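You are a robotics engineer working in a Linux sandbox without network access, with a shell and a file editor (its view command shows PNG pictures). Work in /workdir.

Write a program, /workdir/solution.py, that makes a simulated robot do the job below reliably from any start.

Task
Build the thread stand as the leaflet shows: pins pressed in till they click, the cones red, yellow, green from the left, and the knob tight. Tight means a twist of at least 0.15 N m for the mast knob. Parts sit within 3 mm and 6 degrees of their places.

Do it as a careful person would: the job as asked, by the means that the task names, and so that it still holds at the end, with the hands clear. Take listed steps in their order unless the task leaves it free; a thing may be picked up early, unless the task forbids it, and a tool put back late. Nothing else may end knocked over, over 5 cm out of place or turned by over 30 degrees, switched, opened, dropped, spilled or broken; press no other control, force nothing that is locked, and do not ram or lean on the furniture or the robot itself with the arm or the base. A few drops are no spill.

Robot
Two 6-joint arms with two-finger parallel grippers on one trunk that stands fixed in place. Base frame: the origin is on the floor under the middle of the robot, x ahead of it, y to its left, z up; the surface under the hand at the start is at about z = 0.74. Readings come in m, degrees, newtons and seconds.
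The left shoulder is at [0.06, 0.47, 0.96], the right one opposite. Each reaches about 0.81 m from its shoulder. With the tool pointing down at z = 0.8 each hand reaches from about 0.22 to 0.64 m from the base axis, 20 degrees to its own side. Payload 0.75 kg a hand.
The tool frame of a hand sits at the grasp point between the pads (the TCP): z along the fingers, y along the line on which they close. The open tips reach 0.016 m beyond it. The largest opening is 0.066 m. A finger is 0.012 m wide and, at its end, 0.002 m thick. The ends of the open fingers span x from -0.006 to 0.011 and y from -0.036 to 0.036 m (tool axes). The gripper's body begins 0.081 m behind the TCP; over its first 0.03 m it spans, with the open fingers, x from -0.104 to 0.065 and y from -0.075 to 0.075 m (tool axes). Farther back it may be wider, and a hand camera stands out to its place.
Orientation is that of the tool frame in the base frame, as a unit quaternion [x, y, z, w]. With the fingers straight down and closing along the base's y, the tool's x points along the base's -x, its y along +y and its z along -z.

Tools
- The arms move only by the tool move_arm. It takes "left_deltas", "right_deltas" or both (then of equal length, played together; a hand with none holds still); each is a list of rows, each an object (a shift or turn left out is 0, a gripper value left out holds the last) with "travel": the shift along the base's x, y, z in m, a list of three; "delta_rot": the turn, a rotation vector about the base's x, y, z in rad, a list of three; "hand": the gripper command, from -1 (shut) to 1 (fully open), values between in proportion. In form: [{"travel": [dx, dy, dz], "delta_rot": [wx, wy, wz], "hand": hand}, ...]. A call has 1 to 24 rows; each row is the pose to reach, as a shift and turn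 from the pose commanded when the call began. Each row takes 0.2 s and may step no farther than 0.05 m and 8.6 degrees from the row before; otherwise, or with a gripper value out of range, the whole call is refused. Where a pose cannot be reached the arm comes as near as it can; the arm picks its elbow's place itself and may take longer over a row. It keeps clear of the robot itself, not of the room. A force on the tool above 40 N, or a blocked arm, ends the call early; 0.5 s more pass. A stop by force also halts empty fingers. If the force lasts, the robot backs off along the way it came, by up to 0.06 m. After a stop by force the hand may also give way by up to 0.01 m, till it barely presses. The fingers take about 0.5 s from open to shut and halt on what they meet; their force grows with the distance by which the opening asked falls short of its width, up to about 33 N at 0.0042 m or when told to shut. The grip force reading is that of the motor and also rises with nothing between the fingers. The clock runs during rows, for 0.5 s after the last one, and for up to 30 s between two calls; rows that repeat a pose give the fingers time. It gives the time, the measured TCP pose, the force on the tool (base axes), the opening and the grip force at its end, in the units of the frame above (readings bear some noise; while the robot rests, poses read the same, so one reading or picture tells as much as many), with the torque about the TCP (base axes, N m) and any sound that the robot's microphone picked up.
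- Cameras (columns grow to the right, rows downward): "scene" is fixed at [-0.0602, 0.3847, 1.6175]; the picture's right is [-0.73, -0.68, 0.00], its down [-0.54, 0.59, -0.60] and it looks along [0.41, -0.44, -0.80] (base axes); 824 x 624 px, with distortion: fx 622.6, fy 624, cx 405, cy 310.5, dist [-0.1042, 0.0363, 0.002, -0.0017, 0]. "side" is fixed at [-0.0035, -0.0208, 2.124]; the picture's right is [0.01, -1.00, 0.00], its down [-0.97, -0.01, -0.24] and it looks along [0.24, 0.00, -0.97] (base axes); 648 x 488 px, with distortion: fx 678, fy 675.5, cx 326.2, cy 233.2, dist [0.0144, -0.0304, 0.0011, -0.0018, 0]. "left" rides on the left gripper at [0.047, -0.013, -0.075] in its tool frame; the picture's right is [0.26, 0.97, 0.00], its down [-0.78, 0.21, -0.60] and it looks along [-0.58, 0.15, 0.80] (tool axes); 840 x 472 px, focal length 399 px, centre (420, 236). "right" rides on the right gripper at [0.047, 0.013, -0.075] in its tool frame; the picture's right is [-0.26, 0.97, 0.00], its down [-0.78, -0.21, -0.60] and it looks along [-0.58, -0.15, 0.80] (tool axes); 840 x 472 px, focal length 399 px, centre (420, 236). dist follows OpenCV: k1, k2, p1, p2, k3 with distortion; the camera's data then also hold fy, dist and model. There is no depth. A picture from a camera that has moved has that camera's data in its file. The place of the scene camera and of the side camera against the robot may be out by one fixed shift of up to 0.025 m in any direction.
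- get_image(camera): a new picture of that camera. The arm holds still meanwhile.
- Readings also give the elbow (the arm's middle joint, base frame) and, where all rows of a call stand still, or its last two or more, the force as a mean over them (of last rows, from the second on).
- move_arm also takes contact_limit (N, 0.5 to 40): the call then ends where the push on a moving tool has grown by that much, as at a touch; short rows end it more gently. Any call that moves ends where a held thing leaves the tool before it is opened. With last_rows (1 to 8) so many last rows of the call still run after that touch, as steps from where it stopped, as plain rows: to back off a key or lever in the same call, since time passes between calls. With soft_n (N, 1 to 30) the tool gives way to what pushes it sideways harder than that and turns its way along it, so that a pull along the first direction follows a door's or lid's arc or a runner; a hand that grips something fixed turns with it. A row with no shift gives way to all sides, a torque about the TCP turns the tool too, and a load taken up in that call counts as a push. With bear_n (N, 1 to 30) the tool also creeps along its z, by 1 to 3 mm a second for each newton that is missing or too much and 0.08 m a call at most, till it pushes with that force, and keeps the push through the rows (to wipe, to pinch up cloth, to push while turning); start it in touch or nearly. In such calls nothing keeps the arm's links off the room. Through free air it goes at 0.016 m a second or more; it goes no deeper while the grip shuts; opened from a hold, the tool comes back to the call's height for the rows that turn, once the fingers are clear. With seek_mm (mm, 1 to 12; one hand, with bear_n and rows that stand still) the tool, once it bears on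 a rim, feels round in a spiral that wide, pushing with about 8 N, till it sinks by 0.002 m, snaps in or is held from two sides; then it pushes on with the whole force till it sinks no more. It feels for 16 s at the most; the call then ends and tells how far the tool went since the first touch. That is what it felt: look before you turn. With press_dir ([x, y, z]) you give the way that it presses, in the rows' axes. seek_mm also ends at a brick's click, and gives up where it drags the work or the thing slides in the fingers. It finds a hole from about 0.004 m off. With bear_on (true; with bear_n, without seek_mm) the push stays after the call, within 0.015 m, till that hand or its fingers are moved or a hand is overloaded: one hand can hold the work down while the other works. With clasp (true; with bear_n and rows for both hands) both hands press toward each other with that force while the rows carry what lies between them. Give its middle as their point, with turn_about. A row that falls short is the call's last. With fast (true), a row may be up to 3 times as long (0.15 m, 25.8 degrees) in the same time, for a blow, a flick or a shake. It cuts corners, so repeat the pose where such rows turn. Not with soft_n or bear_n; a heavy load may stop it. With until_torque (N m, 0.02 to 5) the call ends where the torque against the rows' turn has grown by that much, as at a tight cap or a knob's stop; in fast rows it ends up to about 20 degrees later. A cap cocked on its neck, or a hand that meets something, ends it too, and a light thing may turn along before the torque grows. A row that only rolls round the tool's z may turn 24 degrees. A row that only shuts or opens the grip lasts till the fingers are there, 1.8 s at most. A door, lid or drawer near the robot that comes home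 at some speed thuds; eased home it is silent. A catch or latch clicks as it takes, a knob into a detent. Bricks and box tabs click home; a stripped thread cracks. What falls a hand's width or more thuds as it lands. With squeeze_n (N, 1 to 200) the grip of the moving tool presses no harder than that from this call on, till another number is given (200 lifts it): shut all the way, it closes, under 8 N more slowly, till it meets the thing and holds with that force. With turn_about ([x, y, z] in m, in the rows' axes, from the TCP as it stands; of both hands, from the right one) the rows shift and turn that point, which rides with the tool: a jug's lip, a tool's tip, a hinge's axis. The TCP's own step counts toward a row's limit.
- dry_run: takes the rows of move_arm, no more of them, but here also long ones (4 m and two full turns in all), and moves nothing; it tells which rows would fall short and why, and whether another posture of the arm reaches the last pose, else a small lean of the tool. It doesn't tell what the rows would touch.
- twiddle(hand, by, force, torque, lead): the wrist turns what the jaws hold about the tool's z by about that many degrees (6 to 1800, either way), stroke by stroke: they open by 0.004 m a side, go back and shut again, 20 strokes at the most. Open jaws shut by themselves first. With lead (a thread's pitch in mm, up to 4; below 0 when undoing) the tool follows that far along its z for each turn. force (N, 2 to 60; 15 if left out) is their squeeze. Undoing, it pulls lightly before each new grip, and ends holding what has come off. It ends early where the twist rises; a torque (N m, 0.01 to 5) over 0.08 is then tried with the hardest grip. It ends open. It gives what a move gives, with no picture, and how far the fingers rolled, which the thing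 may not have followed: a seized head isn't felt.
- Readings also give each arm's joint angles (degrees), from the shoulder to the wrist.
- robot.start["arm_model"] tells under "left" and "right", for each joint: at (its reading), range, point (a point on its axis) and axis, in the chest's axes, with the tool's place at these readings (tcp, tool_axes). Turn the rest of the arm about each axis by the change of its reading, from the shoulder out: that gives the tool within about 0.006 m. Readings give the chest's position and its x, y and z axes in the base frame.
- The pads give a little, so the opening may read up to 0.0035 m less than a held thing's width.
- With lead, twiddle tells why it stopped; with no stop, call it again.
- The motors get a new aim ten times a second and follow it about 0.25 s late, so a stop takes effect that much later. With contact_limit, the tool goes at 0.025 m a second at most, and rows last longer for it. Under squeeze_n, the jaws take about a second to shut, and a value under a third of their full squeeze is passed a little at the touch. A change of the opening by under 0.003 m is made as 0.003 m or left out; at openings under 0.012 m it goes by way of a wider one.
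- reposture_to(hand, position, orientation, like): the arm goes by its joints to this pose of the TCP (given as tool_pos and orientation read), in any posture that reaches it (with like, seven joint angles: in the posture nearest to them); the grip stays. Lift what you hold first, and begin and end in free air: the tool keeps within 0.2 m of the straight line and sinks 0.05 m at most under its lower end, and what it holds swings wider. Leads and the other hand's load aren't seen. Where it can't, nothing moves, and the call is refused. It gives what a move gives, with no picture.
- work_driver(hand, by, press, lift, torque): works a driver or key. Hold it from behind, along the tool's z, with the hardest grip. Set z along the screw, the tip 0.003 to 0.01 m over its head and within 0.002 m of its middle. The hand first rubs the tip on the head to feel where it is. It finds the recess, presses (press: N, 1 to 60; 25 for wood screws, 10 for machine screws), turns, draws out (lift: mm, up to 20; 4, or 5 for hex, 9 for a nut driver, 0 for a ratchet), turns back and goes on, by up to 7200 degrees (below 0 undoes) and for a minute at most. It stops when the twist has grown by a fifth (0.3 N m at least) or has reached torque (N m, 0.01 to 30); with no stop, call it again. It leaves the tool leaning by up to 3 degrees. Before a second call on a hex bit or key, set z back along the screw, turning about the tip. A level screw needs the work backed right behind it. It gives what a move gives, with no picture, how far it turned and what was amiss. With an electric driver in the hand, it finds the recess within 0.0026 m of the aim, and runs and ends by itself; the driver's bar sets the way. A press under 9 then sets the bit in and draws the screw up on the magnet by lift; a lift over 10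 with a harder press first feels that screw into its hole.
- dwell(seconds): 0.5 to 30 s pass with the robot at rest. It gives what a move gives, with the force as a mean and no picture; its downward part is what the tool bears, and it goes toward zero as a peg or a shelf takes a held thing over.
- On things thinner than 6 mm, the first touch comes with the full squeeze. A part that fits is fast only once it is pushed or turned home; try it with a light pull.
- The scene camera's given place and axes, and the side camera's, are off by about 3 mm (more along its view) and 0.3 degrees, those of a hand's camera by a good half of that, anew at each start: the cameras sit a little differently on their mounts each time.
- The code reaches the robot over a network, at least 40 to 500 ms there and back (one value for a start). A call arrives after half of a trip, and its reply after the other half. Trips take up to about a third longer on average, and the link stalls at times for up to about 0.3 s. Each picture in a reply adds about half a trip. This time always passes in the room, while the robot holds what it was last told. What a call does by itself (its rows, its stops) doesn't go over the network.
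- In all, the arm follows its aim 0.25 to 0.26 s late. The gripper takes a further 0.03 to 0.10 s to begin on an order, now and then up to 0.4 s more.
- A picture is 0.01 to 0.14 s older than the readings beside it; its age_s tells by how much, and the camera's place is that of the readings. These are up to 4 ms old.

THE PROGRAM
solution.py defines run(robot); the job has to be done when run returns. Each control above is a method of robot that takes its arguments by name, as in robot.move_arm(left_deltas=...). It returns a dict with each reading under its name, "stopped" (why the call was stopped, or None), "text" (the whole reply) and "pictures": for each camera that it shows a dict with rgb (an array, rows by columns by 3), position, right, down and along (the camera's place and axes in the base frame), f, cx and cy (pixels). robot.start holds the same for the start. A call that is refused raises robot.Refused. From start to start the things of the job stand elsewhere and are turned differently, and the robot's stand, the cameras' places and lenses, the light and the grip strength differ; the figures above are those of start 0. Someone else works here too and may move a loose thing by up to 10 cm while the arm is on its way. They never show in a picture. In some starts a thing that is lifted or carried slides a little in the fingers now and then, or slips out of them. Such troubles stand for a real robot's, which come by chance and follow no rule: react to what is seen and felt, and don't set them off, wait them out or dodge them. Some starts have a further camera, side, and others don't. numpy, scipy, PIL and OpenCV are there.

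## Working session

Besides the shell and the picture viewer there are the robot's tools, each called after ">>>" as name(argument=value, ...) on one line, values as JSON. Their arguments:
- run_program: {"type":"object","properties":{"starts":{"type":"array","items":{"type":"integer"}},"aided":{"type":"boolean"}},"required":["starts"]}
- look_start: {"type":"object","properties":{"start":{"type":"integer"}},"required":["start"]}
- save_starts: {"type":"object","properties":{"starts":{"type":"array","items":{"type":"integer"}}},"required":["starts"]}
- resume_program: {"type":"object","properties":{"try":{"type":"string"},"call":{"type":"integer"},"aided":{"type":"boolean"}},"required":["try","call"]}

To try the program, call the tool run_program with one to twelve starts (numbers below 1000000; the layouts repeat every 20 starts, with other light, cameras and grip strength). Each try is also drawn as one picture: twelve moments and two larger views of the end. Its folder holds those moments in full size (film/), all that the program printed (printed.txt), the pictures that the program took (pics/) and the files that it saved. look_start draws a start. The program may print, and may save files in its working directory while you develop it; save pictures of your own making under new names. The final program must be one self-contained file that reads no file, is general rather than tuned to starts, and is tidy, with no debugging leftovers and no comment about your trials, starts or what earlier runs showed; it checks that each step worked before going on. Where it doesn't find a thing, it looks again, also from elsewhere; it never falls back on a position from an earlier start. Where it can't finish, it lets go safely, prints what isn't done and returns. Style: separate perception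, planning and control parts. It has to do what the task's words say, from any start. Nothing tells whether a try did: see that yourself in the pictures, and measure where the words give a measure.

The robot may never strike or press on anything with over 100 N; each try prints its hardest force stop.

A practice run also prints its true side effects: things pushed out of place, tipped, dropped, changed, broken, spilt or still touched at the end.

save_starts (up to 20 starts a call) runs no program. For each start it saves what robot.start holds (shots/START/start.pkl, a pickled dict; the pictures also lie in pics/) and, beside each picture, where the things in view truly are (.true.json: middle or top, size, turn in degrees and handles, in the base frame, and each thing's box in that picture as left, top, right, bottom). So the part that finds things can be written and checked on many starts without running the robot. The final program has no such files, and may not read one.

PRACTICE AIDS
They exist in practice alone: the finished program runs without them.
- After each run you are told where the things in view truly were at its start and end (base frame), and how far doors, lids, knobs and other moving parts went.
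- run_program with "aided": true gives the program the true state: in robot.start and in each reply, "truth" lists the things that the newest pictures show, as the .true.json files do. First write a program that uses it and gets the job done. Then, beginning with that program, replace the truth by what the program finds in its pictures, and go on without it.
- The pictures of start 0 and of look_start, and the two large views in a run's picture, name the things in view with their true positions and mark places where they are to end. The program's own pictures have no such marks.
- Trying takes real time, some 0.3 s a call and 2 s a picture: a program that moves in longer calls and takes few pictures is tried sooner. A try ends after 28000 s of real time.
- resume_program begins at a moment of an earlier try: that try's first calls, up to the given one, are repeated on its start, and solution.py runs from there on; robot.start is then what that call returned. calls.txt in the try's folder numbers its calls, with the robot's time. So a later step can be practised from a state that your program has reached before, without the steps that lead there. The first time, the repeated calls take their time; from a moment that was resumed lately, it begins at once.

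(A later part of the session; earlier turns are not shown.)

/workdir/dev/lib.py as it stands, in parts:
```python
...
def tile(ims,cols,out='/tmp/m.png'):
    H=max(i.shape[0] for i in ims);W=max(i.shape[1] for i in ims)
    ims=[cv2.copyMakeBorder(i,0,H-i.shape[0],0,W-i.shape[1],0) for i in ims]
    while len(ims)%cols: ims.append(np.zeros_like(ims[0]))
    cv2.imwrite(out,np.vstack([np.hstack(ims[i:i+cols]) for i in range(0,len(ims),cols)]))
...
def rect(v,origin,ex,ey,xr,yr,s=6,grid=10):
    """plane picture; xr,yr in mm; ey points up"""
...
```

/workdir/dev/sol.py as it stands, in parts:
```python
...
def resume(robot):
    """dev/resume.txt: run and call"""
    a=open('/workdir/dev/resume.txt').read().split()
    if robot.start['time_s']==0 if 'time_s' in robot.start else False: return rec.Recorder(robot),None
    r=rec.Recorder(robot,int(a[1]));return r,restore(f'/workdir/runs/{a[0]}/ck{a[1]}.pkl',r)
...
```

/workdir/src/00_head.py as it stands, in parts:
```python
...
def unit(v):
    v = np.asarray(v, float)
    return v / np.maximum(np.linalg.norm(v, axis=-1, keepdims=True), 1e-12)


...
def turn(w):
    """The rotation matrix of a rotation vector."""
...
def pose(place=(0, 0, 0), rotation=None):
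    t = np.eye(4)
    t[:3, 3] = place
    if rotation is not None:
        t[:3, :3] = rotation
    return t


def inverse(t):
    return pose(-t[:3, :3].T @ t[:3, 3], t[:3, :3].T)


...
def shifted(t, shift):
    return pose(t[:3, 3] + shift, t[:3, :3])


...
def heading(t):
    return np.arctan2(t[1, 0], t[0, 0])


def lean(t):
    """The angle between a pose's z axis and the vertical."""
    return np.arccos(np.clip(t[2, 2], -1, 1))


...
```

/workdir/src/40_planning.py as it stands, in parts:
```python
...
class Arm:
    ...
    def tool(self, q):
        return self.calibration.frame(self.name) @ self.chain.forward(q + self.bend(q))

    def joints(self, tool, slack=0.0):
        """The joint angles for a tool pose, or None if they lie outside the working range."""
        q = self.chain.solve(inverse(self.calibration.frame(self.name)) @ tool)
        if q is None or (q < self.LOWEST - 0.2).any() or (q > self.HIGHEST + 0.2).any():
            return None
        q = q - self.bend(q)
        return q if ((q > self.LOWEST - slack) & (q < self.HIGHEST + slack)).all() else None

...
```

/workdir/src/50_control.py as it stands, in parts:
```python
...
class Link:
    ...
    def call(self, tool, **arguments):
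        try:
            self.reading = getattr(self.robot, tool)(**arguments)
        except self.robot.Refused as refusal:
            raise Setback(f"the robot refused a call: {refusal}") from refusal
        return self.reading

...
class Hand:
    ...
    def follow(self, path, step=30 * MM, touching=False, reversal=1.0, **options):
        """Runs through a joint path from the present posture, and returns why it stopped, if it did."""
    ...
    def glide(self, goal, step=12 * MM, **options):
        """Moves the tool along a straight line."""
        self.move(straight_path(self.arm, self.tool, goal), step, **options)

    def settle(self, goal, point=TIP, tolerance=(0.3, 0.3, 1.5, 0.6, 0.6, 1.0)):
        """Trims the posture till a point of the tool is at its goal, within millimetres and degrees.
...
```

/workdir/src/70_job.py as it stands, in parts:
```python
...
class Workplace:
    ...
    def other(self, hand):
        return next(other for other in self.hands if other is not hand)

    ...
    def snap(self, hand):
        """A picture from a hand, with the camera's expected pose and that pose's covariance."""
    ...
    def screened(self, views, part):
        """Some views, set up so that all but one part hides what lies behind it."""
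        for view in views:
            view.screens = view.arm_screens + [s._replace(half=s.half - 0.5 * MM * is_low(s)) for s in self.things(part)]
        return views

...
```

```bash
cd /workdir; cat src/30_calibration.py src/40_planning.py src/50_control.py
```

```text
# ==================================================================================================
# Arm model and calibration
# ==================================================================================================

JOINTS = [0, 1, 3, 4, 5, 6]               # the robot lists a seventh joint that does not move
SIDES = {"left": 1, "right": -1}


class Chain:
    """The kinematics of one arm in the robot's base frame; at zero angles it points straight up."""

    def __init__(self, start, name):
        model = start["arm_model"][name]
        chest = np.array(start["chest position"])
        self.points = np.array(model["point"])[JOINTS] + chest
        self.axes = unit(np.array(model["axis"])[JOINTS])
        self.tool = pose(model["tcp"] + chest,
                         Rotation.from_matrix(np.transpose(model["tool_axes"])).as_matrix())
        tool, axes, points = self.frames(-np.radians(model["at"])[JOINTS])
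        points[:, 1], points[3:, 0] = points[0, 1], points[2, 0]          # takes out the rounding
        self.axes, self.points = np.round(axes), points
        self.tool = pose([*points[5, :2], tool[2, 3]], np.round(tool[:3, :3]))

    def frames(self, q):
        """The tool's pose, and each joint's axis and a point on it."""
        rotation, shift = np.eye(3), np.zeros(3)
        axes, points = np.empty((6, 3)), np.empty((6, 3))
        for i in range(6):
            axes[i], points[i] = rotation @ self.axes[i], rotation @ self.points[i] + shift
            rotation = rotation @ turn(self.axes[i] * q[i])
            shift = points[i] - rotation @ self.points[i]
        return pose(shift, rotation) @ self.tool, axes, points

    def forward(self, q):
        return self.frames(q)[0]

    def slope(self, q, point=(0, 0, 0)):
        """The twist of a point on the tool for a unit turn of each joint, in columns."""
        tool, axes, points = self.frames(q)
        return np.hstack([np.cross(axes, carry(tool, point) - points), axes]).T

    def solve(self, target):
        """The joint angles for a tool pose, with the elbow up and the wrist bent down, or None."""
        shoulder, elbow, wrist = self.points[[1, 2, 4]]
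        moved = target @ inverse(self.tool)
        reach = carry(moved, wrist) - shoulder
        upper, fore = norm(elbow - shoulder), norm(wrist - elbow)
        cosine = (reach @ reach - upper ** 2 - fore ** 2) / (2 * upper * fore)
        if abs(cosine) >= 1:
            return None
        bend, crook = np.arccos(cosine), np.arctan2(*(elbow - shoulder)[[0, 2]])
        bearing = np.arctan2(reach[1], reach[0])
        pitch = np.arctan2(norm(reach[:2]), reach[2]) - np.arctan2(fore * np.sin(bend), upper + fore * cosine)
        r = turn(-Y * (pitch + bend)) @ turn(-Z * bearing) @ moved[:3, :3]
        q = [bearing, pitch - crook, bend + crook, np.arctan2(r[1, 2], r[0, 2]),
             np.arccos(np.clip(r[2, 2], -1, 1)), np.arctan2(r[2, 1], -r[2, 0])]
        return q * np.sign(self.axes.sum(1))

    def weight_torques(self, q):
        """Roughly the torque of the arm's own weight about each joint, in N m."""
        tool, axes, points = self.frames(q)
        masses = [(8, 1, (points[1] + points[2]) / 2), (6, 2, (points[2] + points[4]) / 2),
                  (9, 5, carry(tool, [-0.015, 0, -0.11]))]
        return sum(np.cross(at - points, -weight * Z) * (np.arange(6) <= joint)[:, None] * axes
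                   for weight, joint, at in masses).sum(1)


Sighting = namedtuple("Sighting", "name q torques read seen information")


class Calibration:
    """Learns from the hand cameras how the arms' readings relate to true poses in the stand frame.

    The unknowns are a twist of the stand and, for each arm, its joints' offsets, their give under
    the arm's weight, a twist of its foot and one of its camera's mount.
    """

    ARM_SPREAD = np.r_[np.full(6, 2.5 * DEG), np.full(6, 0.1 * DEG), np.full(3, 2 * MM), np.full(3, 0.1 * DEG)]
    SLOP = spread(0.3, 0.06)              # what the model leaves unexplained at any one pose

    def __init__(self, chains, mounts, stand):
        self.chains, self.first_mounts, self.first_stand = chains, mounts, stand
        self.slots = {name: slice(6 + 24 * i, 30 + 24 * i) for i, name in enumerate(SIDES)}
        self.prior = block_diag(np.linalg.inv(spread([20, 20, 2], [0.1, 0.1, 2])),
                                *[block_diag(np.diag(self.ARM_SPREAD ** -2), mounts[name].information)
                                  for name in SIDES])
        self.state = np.zeros(len(self.prior))
        self.covariance = np.linalg.inv(self.prior)
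        self.sightings = []

    def frame(self, name):
        """Takes an arm's own coordinates to the stand frame."""
        foot = self.chains[name].points[0]
        twist = self.state[self.slots[name]][12:18]
        return inverse(nudged(self.first_stand, self.state[:6])) @ shifted(swung(pose(), foot, twist[3:]), twist[:3])

    def mount(self, name):
        """The pose of a hand's camera in its tool frame."""
        return nudged(self.first_mounts[name].pose, self.state[self.slots[name]][18:])

    def bend(self, name, torques):
        """How far the true joint angles lie from the read ones."""
        arm = self.state[self.slots[name]]
        return arm[:6] + arm[6:12] * torques

    def predict(self, name, q, read, torques):
        """The true pose of a hand's camera from the tool's read pose, and its slope by the unknowns."""
        chain, frame = self.chains[name], self.frame(name)
        tool, axes, points = chain.frames(q + self.bend(name, torques))
        tool = frame @ tool @ inverse(chain.forward(q)) @ read
        camera = tool @ self.mount(name)
        axes, points = axes @ frame[:3, :3].T, carry(frame, points)
        joints = np.hstack([np.cross(axes, camera[:3, 3] - points), axes]).T
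        slope = np.zeros((6, len(self.state)))
        slope[:, :6] = -lever(camera[:3, 3])
        slope[:, self.slots[name]] = np.hstack([joints, joints * torques, lever(camera[:3, 3] - points[0]),
                                                np.kron(np.eye(2), tool[:3, :3])])
        return camera, slope

    def camera(self, name, q, view=None):
        """The expected pose of a hand's camera, at a posture or for a picture, and its covariance."""
        chain = self.chains[name]
        read = chain.forward(q) if view is None else view.read_pose @ inverse(camera_mount(SIDES[name]))
        camera, slope = self.predict(name, q, read, chain.weight_torques(q))
        return camera, slope @ self.covariance @ slope.T + self.SLOP

    def add(self, name, q, view, fit):
        """Takes in a measured camera pose and solves anew for all the unknowns."""
        information = np.linalg.inv(np.linalg.inv(fit.information + 1e-3 * np.eye(6)) + self.SLOP)
        self.sightings.append(Sighting(name, q, self.chains[name].weight_torques(q),
                                       view.read_pose @ inverse(camera_mount(SIDES[name])), fit.pose, information))
        for _ in range(3 if len(self.sightings) < 16 else 1):
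            normal, pull = self.prior, -self.prior @ self.state
            for s in self.sightings:
                camera, slope = self.predict(s.name, s.q, s.read, s.torques)
                miss = gap(s.seen, camera)
                trust = 1 if s is self.sightings[-1] else 1 / (1 + miss @ s.information @ miss / 40)
                normal = normal + trust * slope.T @ s.information @ slope
                pull = pull + trust * slope.T @ s.information @ miss
            self.covariance = np.linalg.inv(normal)
            self.state = self.state + self.covariance @ pull


# ==================================================================================================
# Planning: postures, clear paths and places to look from
# ==================================================================================================

DOWN = np.diag([-1.0, 1.0, -1.0])


def attitude(bearing, tilt):
    """The tool's rotation with the fingers leaning by `tilt` from straight down toward `bearing`."""
    return turn(Z * bearing) @ turn(-Y * tilt) @ DOWN


def tool_at(point, rotation, tool_point):
    """The tool pose that brings a point of the tool frame to a point in the room."""
    return pose(point - rotation @ tool_point, rotation)


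def clearance(points, solids):
    return distances(points, solids).min()


class Arm:
    """An arm as the planner knows it: read joint angles against true poses in the stand frame."""

    LOWEST = np.radians([-120, -80, 37, -110, 15, -168])
    HIGHEST = np.radians([120, 65, 150, 110, 120, 168])

    def __init__(self, name, calibration):
        self.name, self.calibration, self.chain = name, calibration, calibration.chains[name]

    @property
    def shoulder(self):
        return carry(self.calibration.frame(self.name), self.chain.points[1])

    @property
    def mount(self):
        return self.calibration.mount(self.name)

    def bend(self, q):
        return self.calibration.bend(self.name, self.chain.weight_torques(q))

    def tool(self, q):
        return self.calibration.frame(self.name) @ self.chain.forward(q + self.bend(q))

    def joints(self, tool, slack=0.0):
        """The joint angles for a tool pose, or None if they lie outside the working range."""
        q = self.chain.solve(inverse(self.calibration.frame(self.name)) @ tool)
        if q is None or (q < self.LOWEST - 0.2).any() or (q > self.HIGHEST + 0.2).any():
            return None
        q = q - self.bend(q)
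        return q if ((q > self.LOWEST - slack) & (q < self.HIGHEST + slack)).all() else None

    def strain(self, q):
        """Grows from 0 toward 1 for each joint that nears the end of its working range."""
        room = np.minimum(q - self.LOWEST, self.HIGHEST - q) / np.radians([10, 10, 14, 50, 25, 40])
        return (np.maximum(1 - room, 0) ** 2).sum()

    def outward(self, point):
        """The bearing from the shoulder to a point."""
        return np.arctan2(*(point - self.shoulder)[1::-1])


def straight_path(arm, start, goal, pivot=(0, 0, 0)):
    """Joint angles that take a point of the tool along a straight line, or None."""
    start, goal = start @ pose(pivot), goal @ pose(pivot)
    twist = gap(goal, start)
    count = int(2 + norm(twist[:3]) / (8 * MM) + norm(twist[3:]) / (4 * DEG))
    path = [arm.joints(nudged(start, part * twist) @ inverse(pose(pivot)), 5 * DEG)
            for part in np.linspace(0, 1, count)]
    return None if any(q is None for q in path) else np.array(path)


def clear_path(arm, start, goal, points, solids, margin=14 * MM):
    """Joint angles that take the points of a hand from one posture to another past the solids.

    The arm lifts and draws in on the way as far as it has to. Near the two ends the path may be
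    as tight as they are themselves.
    """
    def room(q):
        return clearance(carry(arm.tool(q), points), solids)

    parts = np.linspace(0, 1, 25)
    ease = np.clip(np.minimum(parts, 1 - parts) / 0.2, 0, 1)
    allowed = np.where(parts < 0.5, min(room(start), margin), min(room(goal), margin)) - 2 * MM
    allowed = allowed + ease * (margin - allowed)
    for lift, draw in np.radians([(0, 0), (4, 0), (8, 0), (14, 0), (22, 0), (22, 25), (32, 0), (32, 30), (45, 30)]):
        along = np.clip((parts - 0.12) / 0.76, 0, 1) if lift else parts
        detour = np.array([0, -lift - draw, draw, 0, lift, 0])
        path = np.clip(start + np.outer(along, goal - start) + np.outer(ease, detour),
                       arm.LOWEST - 6 * DEG, arm.HIGHEST + 6 * DEG)
        if all(room(q) > least for q, least in zip(path[1:-1], allowed[1:-1])):
            return path
    return None


Vantage = namedtuple("Vantage", "q tool eye")


def vantages(arm, point, distance, points, solids, tilts=(-30, -15, 0, 15, 30, 45)):
    """Clear postures from which the hand's camera sees a point between the open fingers."""
    camera = arm.mount[:3, 3]
    sight = camera + distance * unit(TIP - camera)
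    found = []
    for bearing in arm.outward(point) + np.radians(np.arange(-120, 121, 20)):
        for tilt in np.radians(tilts):
            tool = tool_at(point, attitude(bearing, tilt), sight)
            q = arm.joints(tool)
            if q is not None and clearance(carry(tool, points), solids) > 20 * MM:
                found.append(Vantage(q, tool, carry(tool, camera)))
    return found


# ---- grasps ---------------------------------------------------------------------------------------

PINCH = np.array([3.5, 0, 13]) * MM       # the middle of the patch with which the fingers hold
LIFT = 28 * MM                            # by which a part is first raised straight up

# `tool` is the tool's pose in the part's frame, `width` the part's where it is held, `opening`
# that of the fingers on their way to it, and `cost` grows as the grasp gets less sure.
Grasp = namedtuple("Grasp", "tool width opening cost")
Posture = namedtuple("Posture", "cost tool")
Transfer = namedtuple("Transfer", "cost hand part grasp pick place")


def grasps(kind):
    """The ways to hold a part, the surest first."""
    def family(points, bearing, tilts, width, room, best_tilt=0):
        return [Grasp(tool_at(np.array(point) * MM, attitude(bearing, tilt * DEG), PINCH), width * MM,
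                      (width + room) * MM, 0.15 * i + ((abs(tilt) - best_tilt) / 25) ** 2)
                for i, point in enumerate(points) for tilt in tilts]

    leaning = [0, 8, -8, 15, -15, 22, -22, 30, -30, 38, -38]
    options = {"pin": lambda: family([(0, 0, 38), (0, 0, 52), (0, 0, 68)], 0, leaning, 12, 14),
               "holder": lambda: family([(0, 0, 15)], 0, leaning, 33, 18),
               "cone": lambda: family([(0, 0, 78)], 0, leaning, 43, 20),
               "mast": lambda: family([(0, 0, 150), (0, 0, 165), (0, 0, 135)], 0, [45, 55, 65, 75, -45, -55, -65], 14, 14, 50),
               "thread guide": lambda: [grasp for sign in (1, -1) for way in (1, -1) for grasp in family(
                   [(0, sign * y, 4.5) for y in (24, 42, 60)], way * np.pi / 2, leaning, 24, 14)],
               "knob": lambda: family([(0, 0, 9)], 0, leaning[:7], 29, 16)}[kind.name]()
    return sorted(options, key=lambda grasp: grasp.cost)


def turns(repeat):
    return [pose(rotation=turn(Z * angle)) for angle in np.arange(0, 2 * np.pi - 1e-6, repeat or 15 * DEG)]


def backed(tool, distance=65 * MM):
    return tool @ pose(-distance * Z)


def best_posture(arm, tools, lift, opening, solids):
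    """Of some tool poses, the one that the arm reaches best; it must also be free to rise from it
    by `lift`, and to back away from it."""
    reached = []
    for tool in tools:
        ends = [tool, shifted(tool, lift * Z), backed(tool)]
        joints = list(takewhile(lambda q: q is not None, map(arm.joints, ends)))
        if len(joints) == len(ends):
            reached.append((max(map(arm.strain, joints)) + 0.04 * abs(joints[0][5]), ends))
    points, best = gripper_points(opening), None
    low, high = [s for s in solids if is_low(s)], [s for s in solids if not is_low(s)]
    for strain, (tool, *ends) in sorted(reached, key=lambda option: option[0]):
        if best is not None and strain > best.cost:
            break
        sweep = np.vstack([carry(tool, points)] + [carry(nudged(tool, gap(end, tool) * part), points)
                                                   for end in ends for part in (0.33, 0.66, 1)])
        room = clearance(sweep, high)
        cost = strain + 1.5 * max(1 - room / (12 * MM), 0) ** 2
        if room > 3 * MM and (best is None or cost < best.cost) and clearance(sweep, low) > 0.5 * MM:
            best = Posture(cost, tool)
    return best


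def plan_transfer(hand, part, goals, rise, solids, limit=np.inf):
    """The best way for a hand to take a part to one of some poses, lowering it onto that by `rise`."""
    best = None
    for grasp in grasps(part.kind):
        limit = limit if best is None else best.cost
        if grasp.cost >= limit:
            break
        place = best_posture(hand.arm, [goal @ grasp.tool for goal in goals], rise, grasp.opening, solids)
        if place is not None and grasp.cost + place.cost < limit:
            pick = best_posture(hand.arm, [part.pose @ t @ grasp.tool for t in turns(part.kind.repeat)],
                                LIFT, grasp.opening, solids)
            if pick is not None and grasp.cost + place.cost + pick.cost < limit:
                best = Transfer(grasp.cost + place.cost + pick.cost, hand, part, grasp, pick.tool, place.tool)
    return best


def is_low(solid):
    """Whether a solid is the bench, the plate or a rest, on which the fingers may close in."""
    return lean(solid.pose) < 0.1 and solid.pose[2, 3] + solid.half[2] < PLATE_TOP + MM and solid.half[:2].min() > 18 * MM and not solid.is_round


# ==================================================================================================
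# Control
# ==================================================================================================

class Link:
    """Makes the calls to the robot and keeps its latest readings."""

    def __init__(self, robot):
        self.robot, self.reading = robot, robot.start

    def call(self, tool, **arguments):
        try:
            self.reading = getattr(self.robot, tool)(**arguments)
        except self.robot.Refused as refusal:
            raise Setback(f"the robot refused a call: {refusal}") from refusal
        return self.reading

    def picture(self, camera):
        return self.robot.get_image(camera=camera)["pictures"][camera]


class Hand:
    """Moves one arm. Its joints trail their commands by a play that depends on the way they last
    turned, so the commands lead by as much, and what is left is taken out by the readings."""

    PLAY = np.radians([0.15, 0.2, 0.27, 0.2, 0.2, 0.12])
    PLAY_BY_LOAD = np.radians([0, 0.1, 0, 0, 0, 0])       # for each N m
    SAG_BY_LOAD = np.radians([0, 0.09, 0.05, 0, 0, 0])

    def __init__(self, link, arm):
        self.link, self.arm, self.name, self.chain = link, arm, arm.name, arm.chain
        self.play = np.zeros(6)
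        self.aim = self.chain.forward(self.command(self.q, self.play))
        self.load, self.hold = None, None                 # the part in the fingers, and its pose in the tool frame

    @property
    def q(self):
        """The joint angles, refined by the tool's place, which is read more finely."""
        q = np.radians(self.link.reading[f"{self.name}_joint angles"])[JOINTS]
        slope = self.chain.slope(q)[:3]
        miss = self.link.reading[f"{self.name}_tool_pos"] - self.chain.forward(q)[:3, 3]
        return q + slope.T @ np.linalg.solve(slope @ slope.T + 0.03 * np.eye(3), miss)

    @property
    def tool(self):
        return self.arm.tool(self.q)

    @property
    def opening(self):
        return self.link.reading[f"{self.name}_width"]

    def points(self):
        """Points all over the gripper and its load, in the tool frame."""
        solids = placed(self.load.kind.solids, self.hold) if self.load else []
        return np.vstack([gripper_points(self.opening)] + [surface_points(solid, 12 * MM) for solid in solids])

    def band(self, q):
        return self.PLAY + self.PLAY_BY_LOAD * np.abs(self.chain.weight_torques(q))

    def command(self, q, play):
        return q + self.band(q) * play - self.SAG_BY_LOAD * self.chain.weight_torques(q)

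    def send(self, poses, **options):
        """Plays commanded poses as rows, and returns why the robot stopped, if it did."""
        for first in range(0, len(poses), 24):
            batch = poses[first:first + 24]
            twists = [gap(t, self.aim) for t in batch]
            rows = [{"travel": twist[:3].tolist(), "delta_rot": twist[3:].tolist()} for twist in twists]
            stopped = self.link.call("move_arm", **{f"{self.name}_deltas": rows}, **options)["stopped"]
            self.aim = batch[-1]
            if stopped:
                return stopped
        return None

    def timed(self, path, step):
        """Resamples a joint path into rows of about `step`, with a gentle start and end."""
        tools = [self.chain.forward(q) for q in path]
        twists = np.array([gap(b, a) for a, b in zip(tools, tools[1:])])
        lengths = np.maximum(np.linalg.norm(twists[:, :3], axis=1), 0.28 * np.linalg.norm(twists[:, 3:], axis=1))
        run = np.r_[0, np.cumsum(lengths + 1e-9)]
        count = int(np.ceil(run[-1] / step + (2 if run[-1] > step else 0)))
        pace = np.cumsum([min(i + 1, count - i, 3) for i in range(count)])
        return np.array([np.interp(run[-1] * pace / pace[-1], run, angles) for angles in np.transpose(path)]).T

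    def follow(self, path, step=30 * MM, touching=False, reversal=1.0, **options):
        """Runs through a joint path from the present posture, and returns why it stopped, if it did."""
        last, poses = self.q, [self.aim]
        for q in self.timed([last, *path], step):
            way = np.where(np.abs(q - last) > 0.004 * DEG, np.sign(q - last), self.play)
            self.play = np.where(way * self.play < 0, reversal * way, way)
            twist = gap(self.chain.forward(self.command(q, self.play)), poses[-1])
            pieces = int(1 + max(norm(twist[:3]) / 0.048, norm(twist[3:]) / (8.4 * DEG)))
            poses += [nudged(poses[-1], twist * (i + 1) / pieces) for i in range(pieces)]
            last = q
        stopped = self.send(poses[1:] + poses[-1:], **options)
        if stopped:
            self.play = np.zeros(6)
        if stopped or not touching:
            self.aim = self.chain.forward(self.command(self.q, self.play))
        return stopped

    def move(self, path, step=30 * MM, **options):
        """Follows a path on which nothing should stop the arm."""
        if path is None:
            raise Setback(f"the {self.name} arm has no way to its goal")
        stopped = self.follow(path, step, **options)
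        if stopped:
            raise Setback(f"the {self.name} arm was stopped: {stopped}")

    def glide(self, goal, step=12 * MM, **options):
        """Moves the tool along a straight line."""
        self.move(straight_path(self.arm, self.tool, goal), step, **options)

    def settle(self, goal, point=TIP, tolerance=(0.3, 0.3, 1.5, 0.6, 0.6, 1.0)):
        """Trims the posture till a point of the tool is at its goal, within millimetres and degrees.

        A joint that has to turn back does so unsurely, so the others take its share if they can.
        """
        scale = np.r_[np.full(3, MM), np.full(3, DEG)] * tolerance
        for _ in range(6):
            q = self.q
            miss = gap(goal @ pose(point), self.tool @ pose(point)) / scale
            if np.abs(miss).max() < 1:
                return
            to_stand = np.kron(np.eye(2), self.arm.calibration.frame(self.name)[:3, :3])
            slope, band = to_stand @ self.chain.slope(q, point) / scale[:, None], self.band(q)
            options = []
            for subset in range(1, 64):
                used = slope * ((subset >> np.arange(6)) & 1)
                change = np.linalg.solve(used.T @ used + np.eye(6) / (3 * DEG) ** 2, used.T @ miss)
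                doubt = 0.01 * DEG + 0.15 * np.abs(change) + 0.15 * band * np.abs(np.sign(change) - self.play)
                options.append((norm(miss - slope @ change) ** 2 + norm(used * doubt) ** 2, change))
            self.move([q + min(options, key=lambda option: option[0])[1]], reversal=0.7)

    def set_fingers(self, opening, **options):
        row = {"hand": float(np.clip(2 * opening / FULL_OPENING - 1, -1, 1))}
        self.link.call("move_arm", **{f"{self.name}_deltas": [row, row]}, **options)
```

```bash
cd /workdir; cat src/70_job.py src/80_steps.py; for f in dev/lib.py dev/sol.py dev/rec.py dev/exp.py; do echo "#### $f"; cat $f; done; cat runs/010_start0/printed.txt; ls runs/010_start0; tail -22 runs/010_start0/calls.txt
```

```text
# ==================================================================================================
# The workplace: where things are, kept up to date by looking
# ==================================================================================================

class Part:
    def __init__(self, kind, colour):
        self.kind, self.colour = kind, colour
        self.name = f"{colour} {kind.name}" if kind is CONE else kind.name
        self.pose = None                  # until it has been found
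        self.is_fitted = False

    @property
    def place(self):
        return self.pose[:3, 3]

    @property
    def solids(self):
        return [] if self.pose is None else placed(self.kind.solids, self.pose)


class Workplace:
    """Both hands, and what has been learnt about the arms and the things on the board."""

    REST = np.radians([15, -25, 105, 0, 95, 15])
    UNSURVEYED = [box([-0.3, -0.5, 0], [0.3, 0.5, 0.12])]

    def __init__(self, robot):
        self.link = Link(robot)
        chains = {name: Chain(robot.start, name) for name in SIDES}
        mounts = {name: find_mount(View(robot.start["pictures"][name]), side, robot.start[f"{name}_width"])
                  for name, side in SIDES.items()}
        self.calibration = Calibration(chains, mounts, pose([0.4, 0, BOARD_HEIGHT]))
        self.hands = [Hand(self.link, Arm(name, self.calibration)) for name in SIDES]
        self.parts = ([Part(CONE, colour) for colour in ("red", "yellow", "green")]
                      + [Part(GUIDE, "orange"), Part(MAST, "grey")] + [Part(HOLDER, "white") for _ in HOLES]
                      + [Part(KNOB, "dark")] + [Part(PIN, "grey") for _ in HOLES])
        self.supports = []

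    def other(self, hand):
        return next(other for other in self.hands if other is not hand)

    def things(self, without=None):
        """The solids of all that is on the board or in a hand."""
        for hand in self.hands:
            if hand.load:
                hand.load.pose = hand.tool @ hand.hold
        return FIXTURES + self.supports + [s for part in self.parts if part is not without for s in part.solids]

    def obstacles(self, hand):
        other = self.other(hand)
        unsure = self.UNSURVEYED if any(part.pose is None for part in self.parts) else []
        return self.things(hand.load) + unsure + gripper_solids(other.tool, other.opening)

    def travel(self, hand, q):
        hand.move(clear_path(hand.arm, hand.q, q, hand.points(), self.obstacles(hand)), (28 if hand.load else 42) * MM)

    def rest(self, hand):
        if np.abs(hand.q - self.REST).max() > 8 * DEG:
            self.travel(hand, self.REST)

    # ---- pictures ----

    def snap(self, hand):
        """A picture from a hand, with the camera's expected pose and that pose's covariance."""
        view, other = View(self.link.picture(hand.name)), self.other(hand)
        view.pose, covariance = self.calibration.camera(hand.name, hand.q, view)
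        hide_fingers(view, view.pose @ inverse(hand.arm.mount), hand.opening)
        hide_fingers(view, other.tool, other.opening, 3)
        view.arm_screens = [box(*corners, other.tool) for corners in GRIPPER_BOXES]
        return view, covariance

    def look(self, hand):
        """A picture from a hand; it refines the calibration if it shows enough of the landmarks."""
        view, covariance = self.snap(hand)
        view.screens = view.arm_screens + [s._replace(half=s.half + 2 * MM) for s in self.things()[len(FIXTURES):]]
        fit = find_camera(view, covariance)
        view.is_placed = fit.found > max(0.7 * fit.expected, 30)
        if view.is_placed:
            self.calibration.add(hand.name, hand.q, view, fit)
            view.pose = self.calibration.camera(hand.name, hand.q, view)[0]
        return view

    def screened(self, views, part):
        """Some views, set up so that all but one part hides what lies behind it."""
        for view in views:
            view.screens = view.arm_screens + [s._replace(half=s.half - 0.5 * MM * is_low(s)) for s in self.things(part)]
        return views

    def vantages(self, hand, point, distance, **options):
        return vantages(hand.arm, point, distance, hand.points(), self.obstacles(hand), **options)

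    # ---- the first look round ----

    def find_stand(self):
        """Looks over the bench from high up till the base plate shows, and tells which hand saw it."""
        for y in (0.05, -0.1, 0.2):
            for hand in self.hands:
                self.rest(self.other(hand))
                choice = self.vantages(hand, np.array([0, y * SIDES[hand.name], 0]), 0.33, tilts=(0, 15))
                self.travel(hand, min(choice, key=lambda v: hand.arm.strain(v.q) + norm(v.q[3:6:2]) / 4).q)
                stand = find_plate(self.snap(hand)[0])
                if stand is not None:
                    self.calibration.first_stand = self.calibration.first_stand @ stand
                    return hand
        raise Setback("the base plate is nowhere to be seen")

    def calibrate(self, hand):
        """Looks at the plate from the postures that teach most about the arm's errors."""
        self.rest(self.other(hand))
        choice = [v for distance in (0.24, 0.31) for v in self.vantages(hand, PLATE_TOP * Z, distance)]
        good = 0

        def merit(v):
            doubt = np.linalg.slogdet(self.calibration.camera(hand.name, v.q)[1])[1] if good else -2 * norm(v.q[3:6:2])
            return doubt - 2 * hand.arm.strain(v.q) - norm(v.q - hand.q) / 2

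        for _ in range(14):
            best = max(choice, key=merit)
            choice = [v for v in choice if v is not best]
            self.travel(hand, best.q)
            good += self.look(hand).is_placed
            if good == 5:
                return
        raise Setback(f"the {hand.name} camera cannot make out the base plate")

    def sweep(self, hand, aims, swing):
        """Pictures of some places on the board, taken by turns from a little left and right."""
        self.rest(self.other(hand))
        views = []
        for i, aim in enumerate(aims):
            bearing = hand.arm.outward(aim) + swing * (-1) ** i
            choice = self.vantages(hand, aim, 0.29, tilts=(-15, 0, 15, 30))
            if choice:
                best = min(choice, key=lambda v: hand.arm.strain(v.q) + abs(wrapped(heading(v.tool @ pose(rotation=DOWN)) - bearing))
                           + 2 * lean(v.tool @ pose(rotation=DOWN)))
                self.travel(hand, best.q)
                views.append(self.look(hand))
        return views

    def identify(self, views, part):
        """The fit and stance of a part among the things in some views that are not accounted for."""
        others = [s for other in self.parts if other is not part for s in other.solids]
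        best = None
        for stance in stances(part.kind, part.colour):
            for place in spot(views, part.kind, stance, 6):
                fit = fit_resting(self.screened(views, part), part.kind, place @ stance.pose)
                free = clearance(carry(fit.pose, surface_points(part.kind.solids[0], 10 * MM)), others) > -2 * MM
                if free and match(fit) > (match(best[0]) if best else 0.5):
                    best = fit, stance
                    if match(fit) > 0.7:
                        return best
        return best

    def recognise(self, views):
        """Finds in some views the parts whose places are not known."""
        for part in sorted(self.parts, key=lambda part: part.pose is None):
            found = self.identify(views, part) if part.pose is None else None
            if found:
                fit, stance = found
                part.pose = fit.pose
                self.supports += placed(stance.supports, fit.pose @ inverse(stance.pose))
            for view in views:
                for solid in part.solids:
                    view.mask(view.taken, surface_points(solid, 50 * MM), 2)

    def survey(self):
        """Looks over the board, from other sides again if need be, till all parts have been found."""
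        for swing in np.radians([20, -45, 70]):
            views = []
            for hand in self.hands:
                side = SIDES[hand.name]
                views += self.sweep(hand, [np.array([x, side * y, 0.02]) for x, y in
                                           ((-0.07, 0.19), (0.08, 0.2), (0.08, 0.33), (-0.07, 0.32))], side * swing)
            self.recognise(views)
            missing = [part.name for part in self.parts if part.pose is None]
            if not missing:
                return
        raise Setback(f"not found: {', '.join(missing)}")

    def begin(self):
        first = self.find_stand()
        self.calibrate(first)
        self.calibrate(self.other(first))
        self.survey()


# ==================================================================================================
# Handling parts
# ==================================================================================================

def choose_transfer(work, parts, goals, rise):
    """The best hand, part and grasp for bringing one of some parts to one of some poses."""
    best = None
    for part in parts:
        for hand in sorted(work.hands, key=lambda hand: norm(hand.arm.shoulder - part.place)):
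            best = plan_transfer(hand, part, goals, rise, work.things(part), np.inf if best is None else best.cost) or best
    return best


def pick(work, transfer):
    """Takes a close look at a part, grips it and lifts it."""
    hand, part, grasp = transfer.hand, transfer.part, transfer.grasp
    work.rest(work.other(hand))
    hand.set_fingers(FULL_OPENING)
    work.travel(hand, hand.arm.joints(backed(transfer.pick), 3 * DEG))
    fit = fit_part(work.screened([work.look(hand)], part), part.kind, part.pose, spread([2, 2, 0.4], [0.3, 0.3, 2]), (12, 8, 5, 3, 2))
    print("pick", part.name, hand.name, round(match(fit), 2), gap(fit.pose, part.pose)[:3] / MM)
    if match(fit) < 0.4:
        raise Setback(f"the {part.name} is no longer where it was")
    tool = fit.pose @ inverse(part.pose) @ transfer.pick
    part.pose = fit.pose
    hand.set_fingers(grasp.opening)
    hand.glide(backed(tool, 45 * MM))
    hand.settle(backed(tool, 42 * MM), tolerance=(1, 1, 3, 1, 1, 2))
    hand.glide(backed(tool, 1.5 * MM))
    hand.settle(tool, tolerance=(0.5, 0.5, 1, 0.6, 0.6, 1))
    hand.set_fingers(0)
    hand.load, hand.hold = part, inverse(hand.tool) @ part.pose
    print("   width", hand.opening, "hold err", gap(hand.hold, inverse(grasp.tool)) / np.r_[[MM] * 3, [DEG] * 3])
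    hand.glide(shifted(hand.tool, LIFT * Z), 7 * MM)


def post_watcher(work, hand, targets, tools):
    """Brings the other hand to where its camera sees some points beside a hand's working poses."""
    watcher = work.other(hand)
    watcher.set_fingers(FULL_OPENING)
    hands = [s for tool in tools for s in gripper_solids(tool, FULL_OPENING)]
    swollen = [s._replace(half=s.half + 12 * MM) for s in hands]
    screens = work.things(hand.load) + gripper_solids(tools[0], hand.opening)[:1] + gripper_solids(tools[0], hand.opening)[2:]
    middle, across = np.mean(targets, axis=0), tools[0][:3, 1]

    def merit(v):
        sight = unit(middle - v.eye)
        return (3 * np.mean(~blocked(v.eye, targets, screens)) + abs(sight @ across) - 0.5 * abs(sight[2])
                - 5 * norm(middle - v.eye) - watcher.arm.strain(v.q))

    choice = [v for distance in (0.17, 0.21, 0.26) for v in vantages(watcher.arm, middle, distance, watcher.points(),
                                                                     work.things(hand.load) + swollen, (0, 15, 30, 45))]
    work.travel(watcher, max(choice, key=merit).q)
    return watcher
#### dev/lib.py
import glob,pickle,sys
for _f in sorted(glob.glob('/workdir/src/*.py')): exec(compile(open(_f).read(),_f,'exec'))
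np.set_printoptions(precision=2,suppress=True,linewidth=200)
def draw(view,items,scale=1,mask=True):
    """items: (edges or points, pose, colour)"""
    im=np.uint8(view.rgb[:,:,::-1]).copy()
    if mask:
        cs,_=cv2.findContours(view.hidden,cv2.RETR_LIST,cv2.CHAIN_APPROX_NONE);cv2.drawContours(im,cs,-1,(0,255,255),1)
    if scale!=1: im=cv2.resize(im,None,fx=scale,fy=scale,interpolation=cv2.INTER_CUBIC)
    for e,t,c in items:
        if len(e)==0: continue
        for u in view.project(carry(t,np.asarray(e)[:,:3])):
            if np.abs(u).max()<5000: cv2.circle(im,tuple(np.int32(np.rint((u+.5)*scale-.5))),1,c,-1)
    return im
def tile(ims,cols,out='/tmp/m.png'):
    H=max(i.shape[0] for i in ims);W=max(i.shape[1] for i in ims)
    ims=[cv2.copyMakeBorder(i,0,H-i.shape[0],0,W-i.shape[1],0) for i in ims]
    while len(ims)%cols: ims.append(np.zeros_like(ims[0]))
    cv2.imwrite(out,np.vstack([np.hstack(ims[i:i+cols]) for i in range(0,len(ims),cols)]))
def up(im): return cv2.rotate(im,cv2.ROTATE_180)
def cviews(run):
    V,T=pickle.load(open('/workdir/'+run+'/cv.pkl','rb'));out=[]
    for n,d in V:
        v=View.__new__(View);v.__dict__=d;v.rgb=np.float32(v.rgb);v.channels={"colour":v.rgb};v.screens=[];v.name=n;out.append(v)
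    D={(t['name'],tuple(t['centre'])):t for tt in T if tt for t in tt}
    b=np.array([k[1] for k in D if k[0]=='stand base'][0]);b[2]=.749
    return out,[(k[0],np.array(k[1])-b,t) for k,t in D.items()]
def rect(v,origin,ex,ey,xr,yr,s=6,grid=10):
    """plane picture; xr,yr in mm; ey points up"""
    xs=np.arange(xr[0],xr[1],1/s);ys=np.arange(yr[1],yr[0],-1/s);a,b=np.meshgrid(xs,ys)
    P=origin+(a[...,None]*ex+b[...,None]*ey)*MM;u=np.float32(v.project(P))
    im=np.uint8(np.clip(cv2.remap(v.rgb,u[...,0],u[...,1],cv2.INTER_CUBIC),0,255))[:,:,::-1].copy()
    if grid:
        for x in range(int(np.ceil(xr[0]/grid))*grid,xr[1],grid):
            for y in range(int(np.ceil(yr[0]/grid))*grid,yr[1],grid):
                cv2.circle(im,(int((x-xr[0])*s),int((yr[1]-y)*s)),2 if x and y else 3,(255,0,0) if x and y else (255,0,255),-1)
    return im
#### dev/sol.py
exec(open('/workdir/dev/lib.py').read())
import rec,os,time
KINDS={k.name:k for k in(PIN,HOLDER,CONE,MAST,GUIDE,KNOB)}
class Pk(pickle.Pickler):
    def persistent_id(s,o): return o.name if isinstance(o,Kind) else 'robot' if isinstance(o,(rec.Recorder,rec.Replayer)) else None
def save(obj,robot):
    if isinstance(robot,rec.Recorder): Pk(open(f'ck{robot.n}.pkl','wb')).dump(obj);print('[ck %d]'%robot.n)
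def restore(path,robot):
    u=pickle.Unpickler(open(path,'rb'));u.persistent_load=lambda k:robot if k=='robot' else KINDS[k];return u.load()
def resume(robot):
    """dev/resume.txt: run and call"""
    a=open('/workdir/dev/resume.txt').read().split()
    if robot.start['time_s']==0 if 'time_s' in robot.start else False: return rec.Recorder(robot),None
    r=rec.Recorder(robot,int(a[1]));return r,restore(f'/workdir/runs/{a[0]}/ck{a[1]}.pkl',r)
U6=np.r_[[MM]*3,[DEG]*3]
def truth(r,name,near=None):
    T=[t for t in r.get('truth',[]) if t['name']==name];return T
#### dev/rec.py
"""Development only: records calls, replays them offline, keeps checkpoints."""
import pickle,os,glob,json,time
import numpy as np,cv2
class Refused(Exception): pass
def slim(r):
    r=dict(r)
    if r.get('pictures'): r['pictures']={c:{**p,'rgb':cv2.imencode('.png',p['rgb'],[cv2.IMWRITE_PNG_COMPRESSION,1])[1]} for c,p in r['pictures'].items()}
    return r
def fat(r):
    r=dict(r)
    if r.get('pictures'): r['pictures']={c:{**p,'rgb':cv2.imdecode(p['rgb'],1)} for c,p in r['pictures'].items()}
    return r
class Recorder:
    def __init__(s,robot,first=0):
        s.r=robot;s.start=robot.start;s.Refused=robot.Refused;s.n=first;s.f=open('log.pkl','wb');pickle.dump((first,slim(s.start)),s.f)
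    def __getattr__(s,name):
        def call(**a):
            r=getattr(s.r,name)(**a);s.n+=1;pickle.dump((s.n,name,a,slim(r)),s.f);s.f.flush();s.last=r;return r
        return call
def load(run):
    f=open(run+'/log.pkl','rb');first,start=pickle.load(f);L=[]
    while True:
        try: L.append(pickle.load(f))
        except EOFError: return first,fat(start),L
class End(BaseException): pass
class Replayer:
    Refused=Refused
    def __init__(s,run,at=None):
        first,s.start,s.L=load(run);s.n=first if at is None else at;s.L={c[0]:c for c in s.L}
    def __getattr__(s,name):
        def call(**a):
            s.n+=1
            if s.n not in s.L: raise End('log ends')
            _,nm,b,r=s.L[s.n]
            if nm!=name or a.keys()!=b.keys(): raise End(f'diverged at {s.n}: {name} {list(a)} vs {nm} {list(b)}')
            s.last=fat(r);return s.last
        return call
#### dev/exp.py
import sys;sys.path.insert(0,'/workdir/dev')
from sol import *
def run(robot):
    robot,st=resume(robot)
    w=Workplace(robot);w.begin();save(w,robot)
    goal=pose(HOLES[2]-PEG_LENGTH*Z);t0=time.time()
    tr=choose_transfer(w,[p for p in w.parts if p.kind is PIN],[goal@t for t in turns(0)],25*MM)
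    h=tr.hand;print(tr.cost,h.name,tr.grasp.cost,tr.part.place,h.arm.joints(tr.pick)/DEG,h.arm.joints(tr.place)/DEG,time.time()-t0)
    pick(w,tr);save((w,tr),robot)
    hover=shifted(tr.place,25*MM*Z);w.travel(h,h.arm.joints(hover,3*DEG))
    o=post_watcher(w,h,np.array([HOLES[2]+Z*z*MM for z in(1,15,25,35)]),[hover,tr.place,backed(tr.place)])
    V=w.screened([w.look(h),w.look(o)],tr.part);g=h.tool@h.hold
    f=fit_part(V,PIN,g,spread(2,2));print(match(f),gap(f.pose,g)/U6,[v.is_placed for v in V])
    tile([up(draw(v,[(part_shape(PIN)(carry(inverse(f.pose),v.eye))[0].edges,f.pose,(0,0,255))])) for v in V],2,'v.png')
    h.hold=inverse(h.tool)@f.pose;save((w,tr),robot)
[ck 43]
0.009024729257547534 right 0.0 [-0.1  -0.26  0.  ] [ 39.63  10.26 133.28   2.89  38.76  -2.18] [49.21 35.73 87.59  3.02 59.06  7.21] 0.4767723083496094
pick pin right 0.76 [-0.11  0.14 -0.18]
   width 0.0106 hold err [-0.57  0.3   0.07 -0.39 -0.09 44.99]
[ck 56]
0.5915492957746479 [ 1.37  0.26  0.09  0.77 -1.24  0.  ] [True, False]
[ck 61]
calls.txt
ck43.pkl
ck56.pkl
ck61.pkl
film
film.png
log.pkl
pics
printed.txt
solution.py
v.png
40 80.7 s move_arm
41 80.8 s get_image
42 83.6 s move_arm
43 83.8 s get_image
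44 98.3 s move_arm
45 100.5 s move_arm
46 100.7 s get_image
47 102.5 s move_arm
48 104.2 s move_arm
49 105.2 s move_arm
50 106.3 s move_arm
51 107.4 s move_arm
52 108.5 s move_arm
53 110.6 s move_arm
54 111.7 s move_arm
55 112.9 s move_arm
56 115.0 s move_arm
57 118.3 s move_arm
58 119.3 s move_arm
59 124.5 s move_arm
60 124.7 s get_image
61 125.0 s get_image
```

View /workdir/runs/010_start0/v.png

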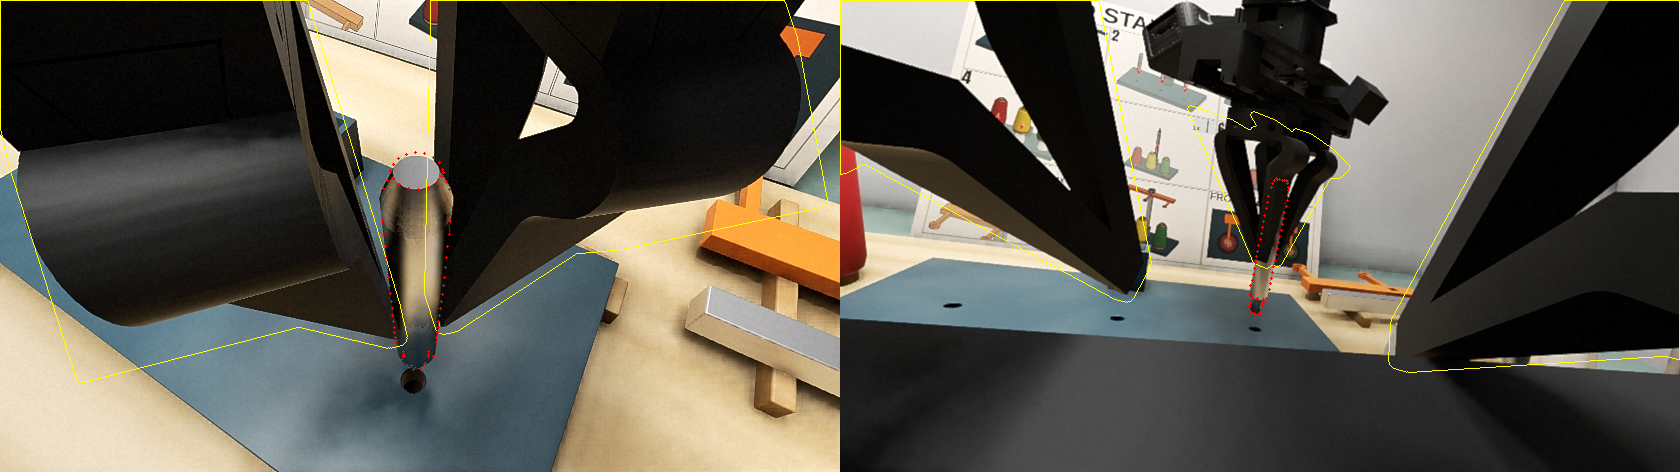

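View /workdir/start0/pics/000_scene.png

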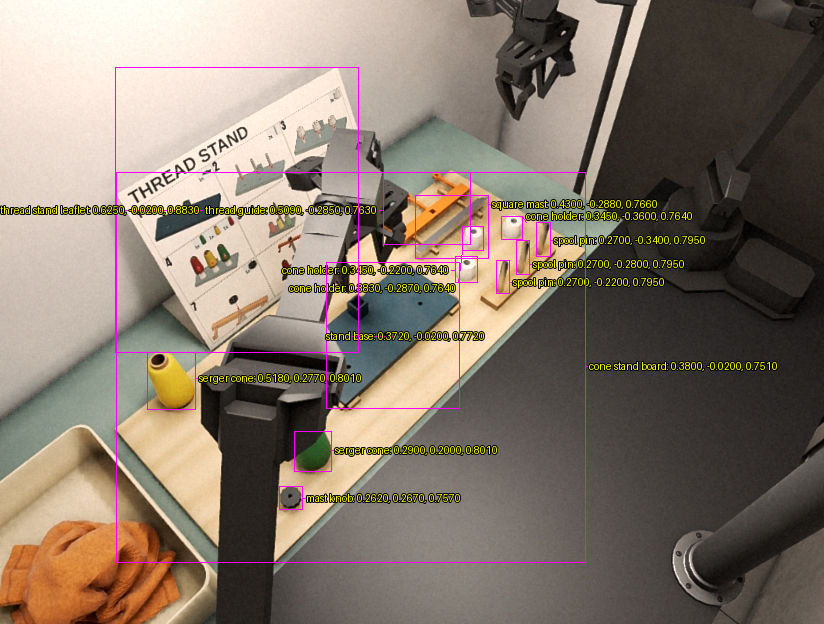

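```bash
cd /workdir; echo "010_start0 61" > dev/resume.txt; cat > dev/exp.py <<'E'
import sys;sys.path.insert(0,'/workdir/dev')
from sol import *
def run(robot):
    robot,(w,tr)=resume(robot);w.link.reading=robot.start if 'right_joint angles' in robot.start else w.link.reading
    h=tr.hand;o=w.other(h);ims=[]
    def st(tag):
        r=w.link.reading;p=h.tool@h.hold
        print(tag,'foot',(p[:3,3]-HOLES[2])/MM,'lean %.1f'%(lean(p)/DEG),'F',r['right_wrist_force'],'w',r['right_width'],r['stopped'])
    def pic():
        V=w.screened([w.snap(o)[0]],tr.part);v=V[0];g=h.tool@h.hold
        ims.append(rect(v,HOLES[2],unit(np.cross(HOLES[2]-v.eye,Z)),Z,(-20,20),(-10,95),s=6))
    goal=pose(HOLES[2])@pose(rotation=turn(Z*heading(h.tool@h.hold)))@inverse(h.hold)
    h.glide(shifted(goal,8*MM*Z));st('a');h.settle(shifted(goal,5*MM*Z),h.hold[:3,3]);st('b');pic()
    for z in (2,0,-2,-4,-6,-8,-10,-12):
        h.follow([h.arm.joints(shifted(goal,z*MM*Z))],touching=True);st(z)
    pic()
    for n in (10,20,30):
        r=w.link.call('move_arm',right_deltas=[{}]*10,bear_n=n);st('bear%d'%n);print(r['text'][:600]);pic()
    r=w.link.call('move_arm',right_deltas=[{}]*3);st('still')
    tile(ims,6,'v.png')
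E
```

```text
(no output)
```

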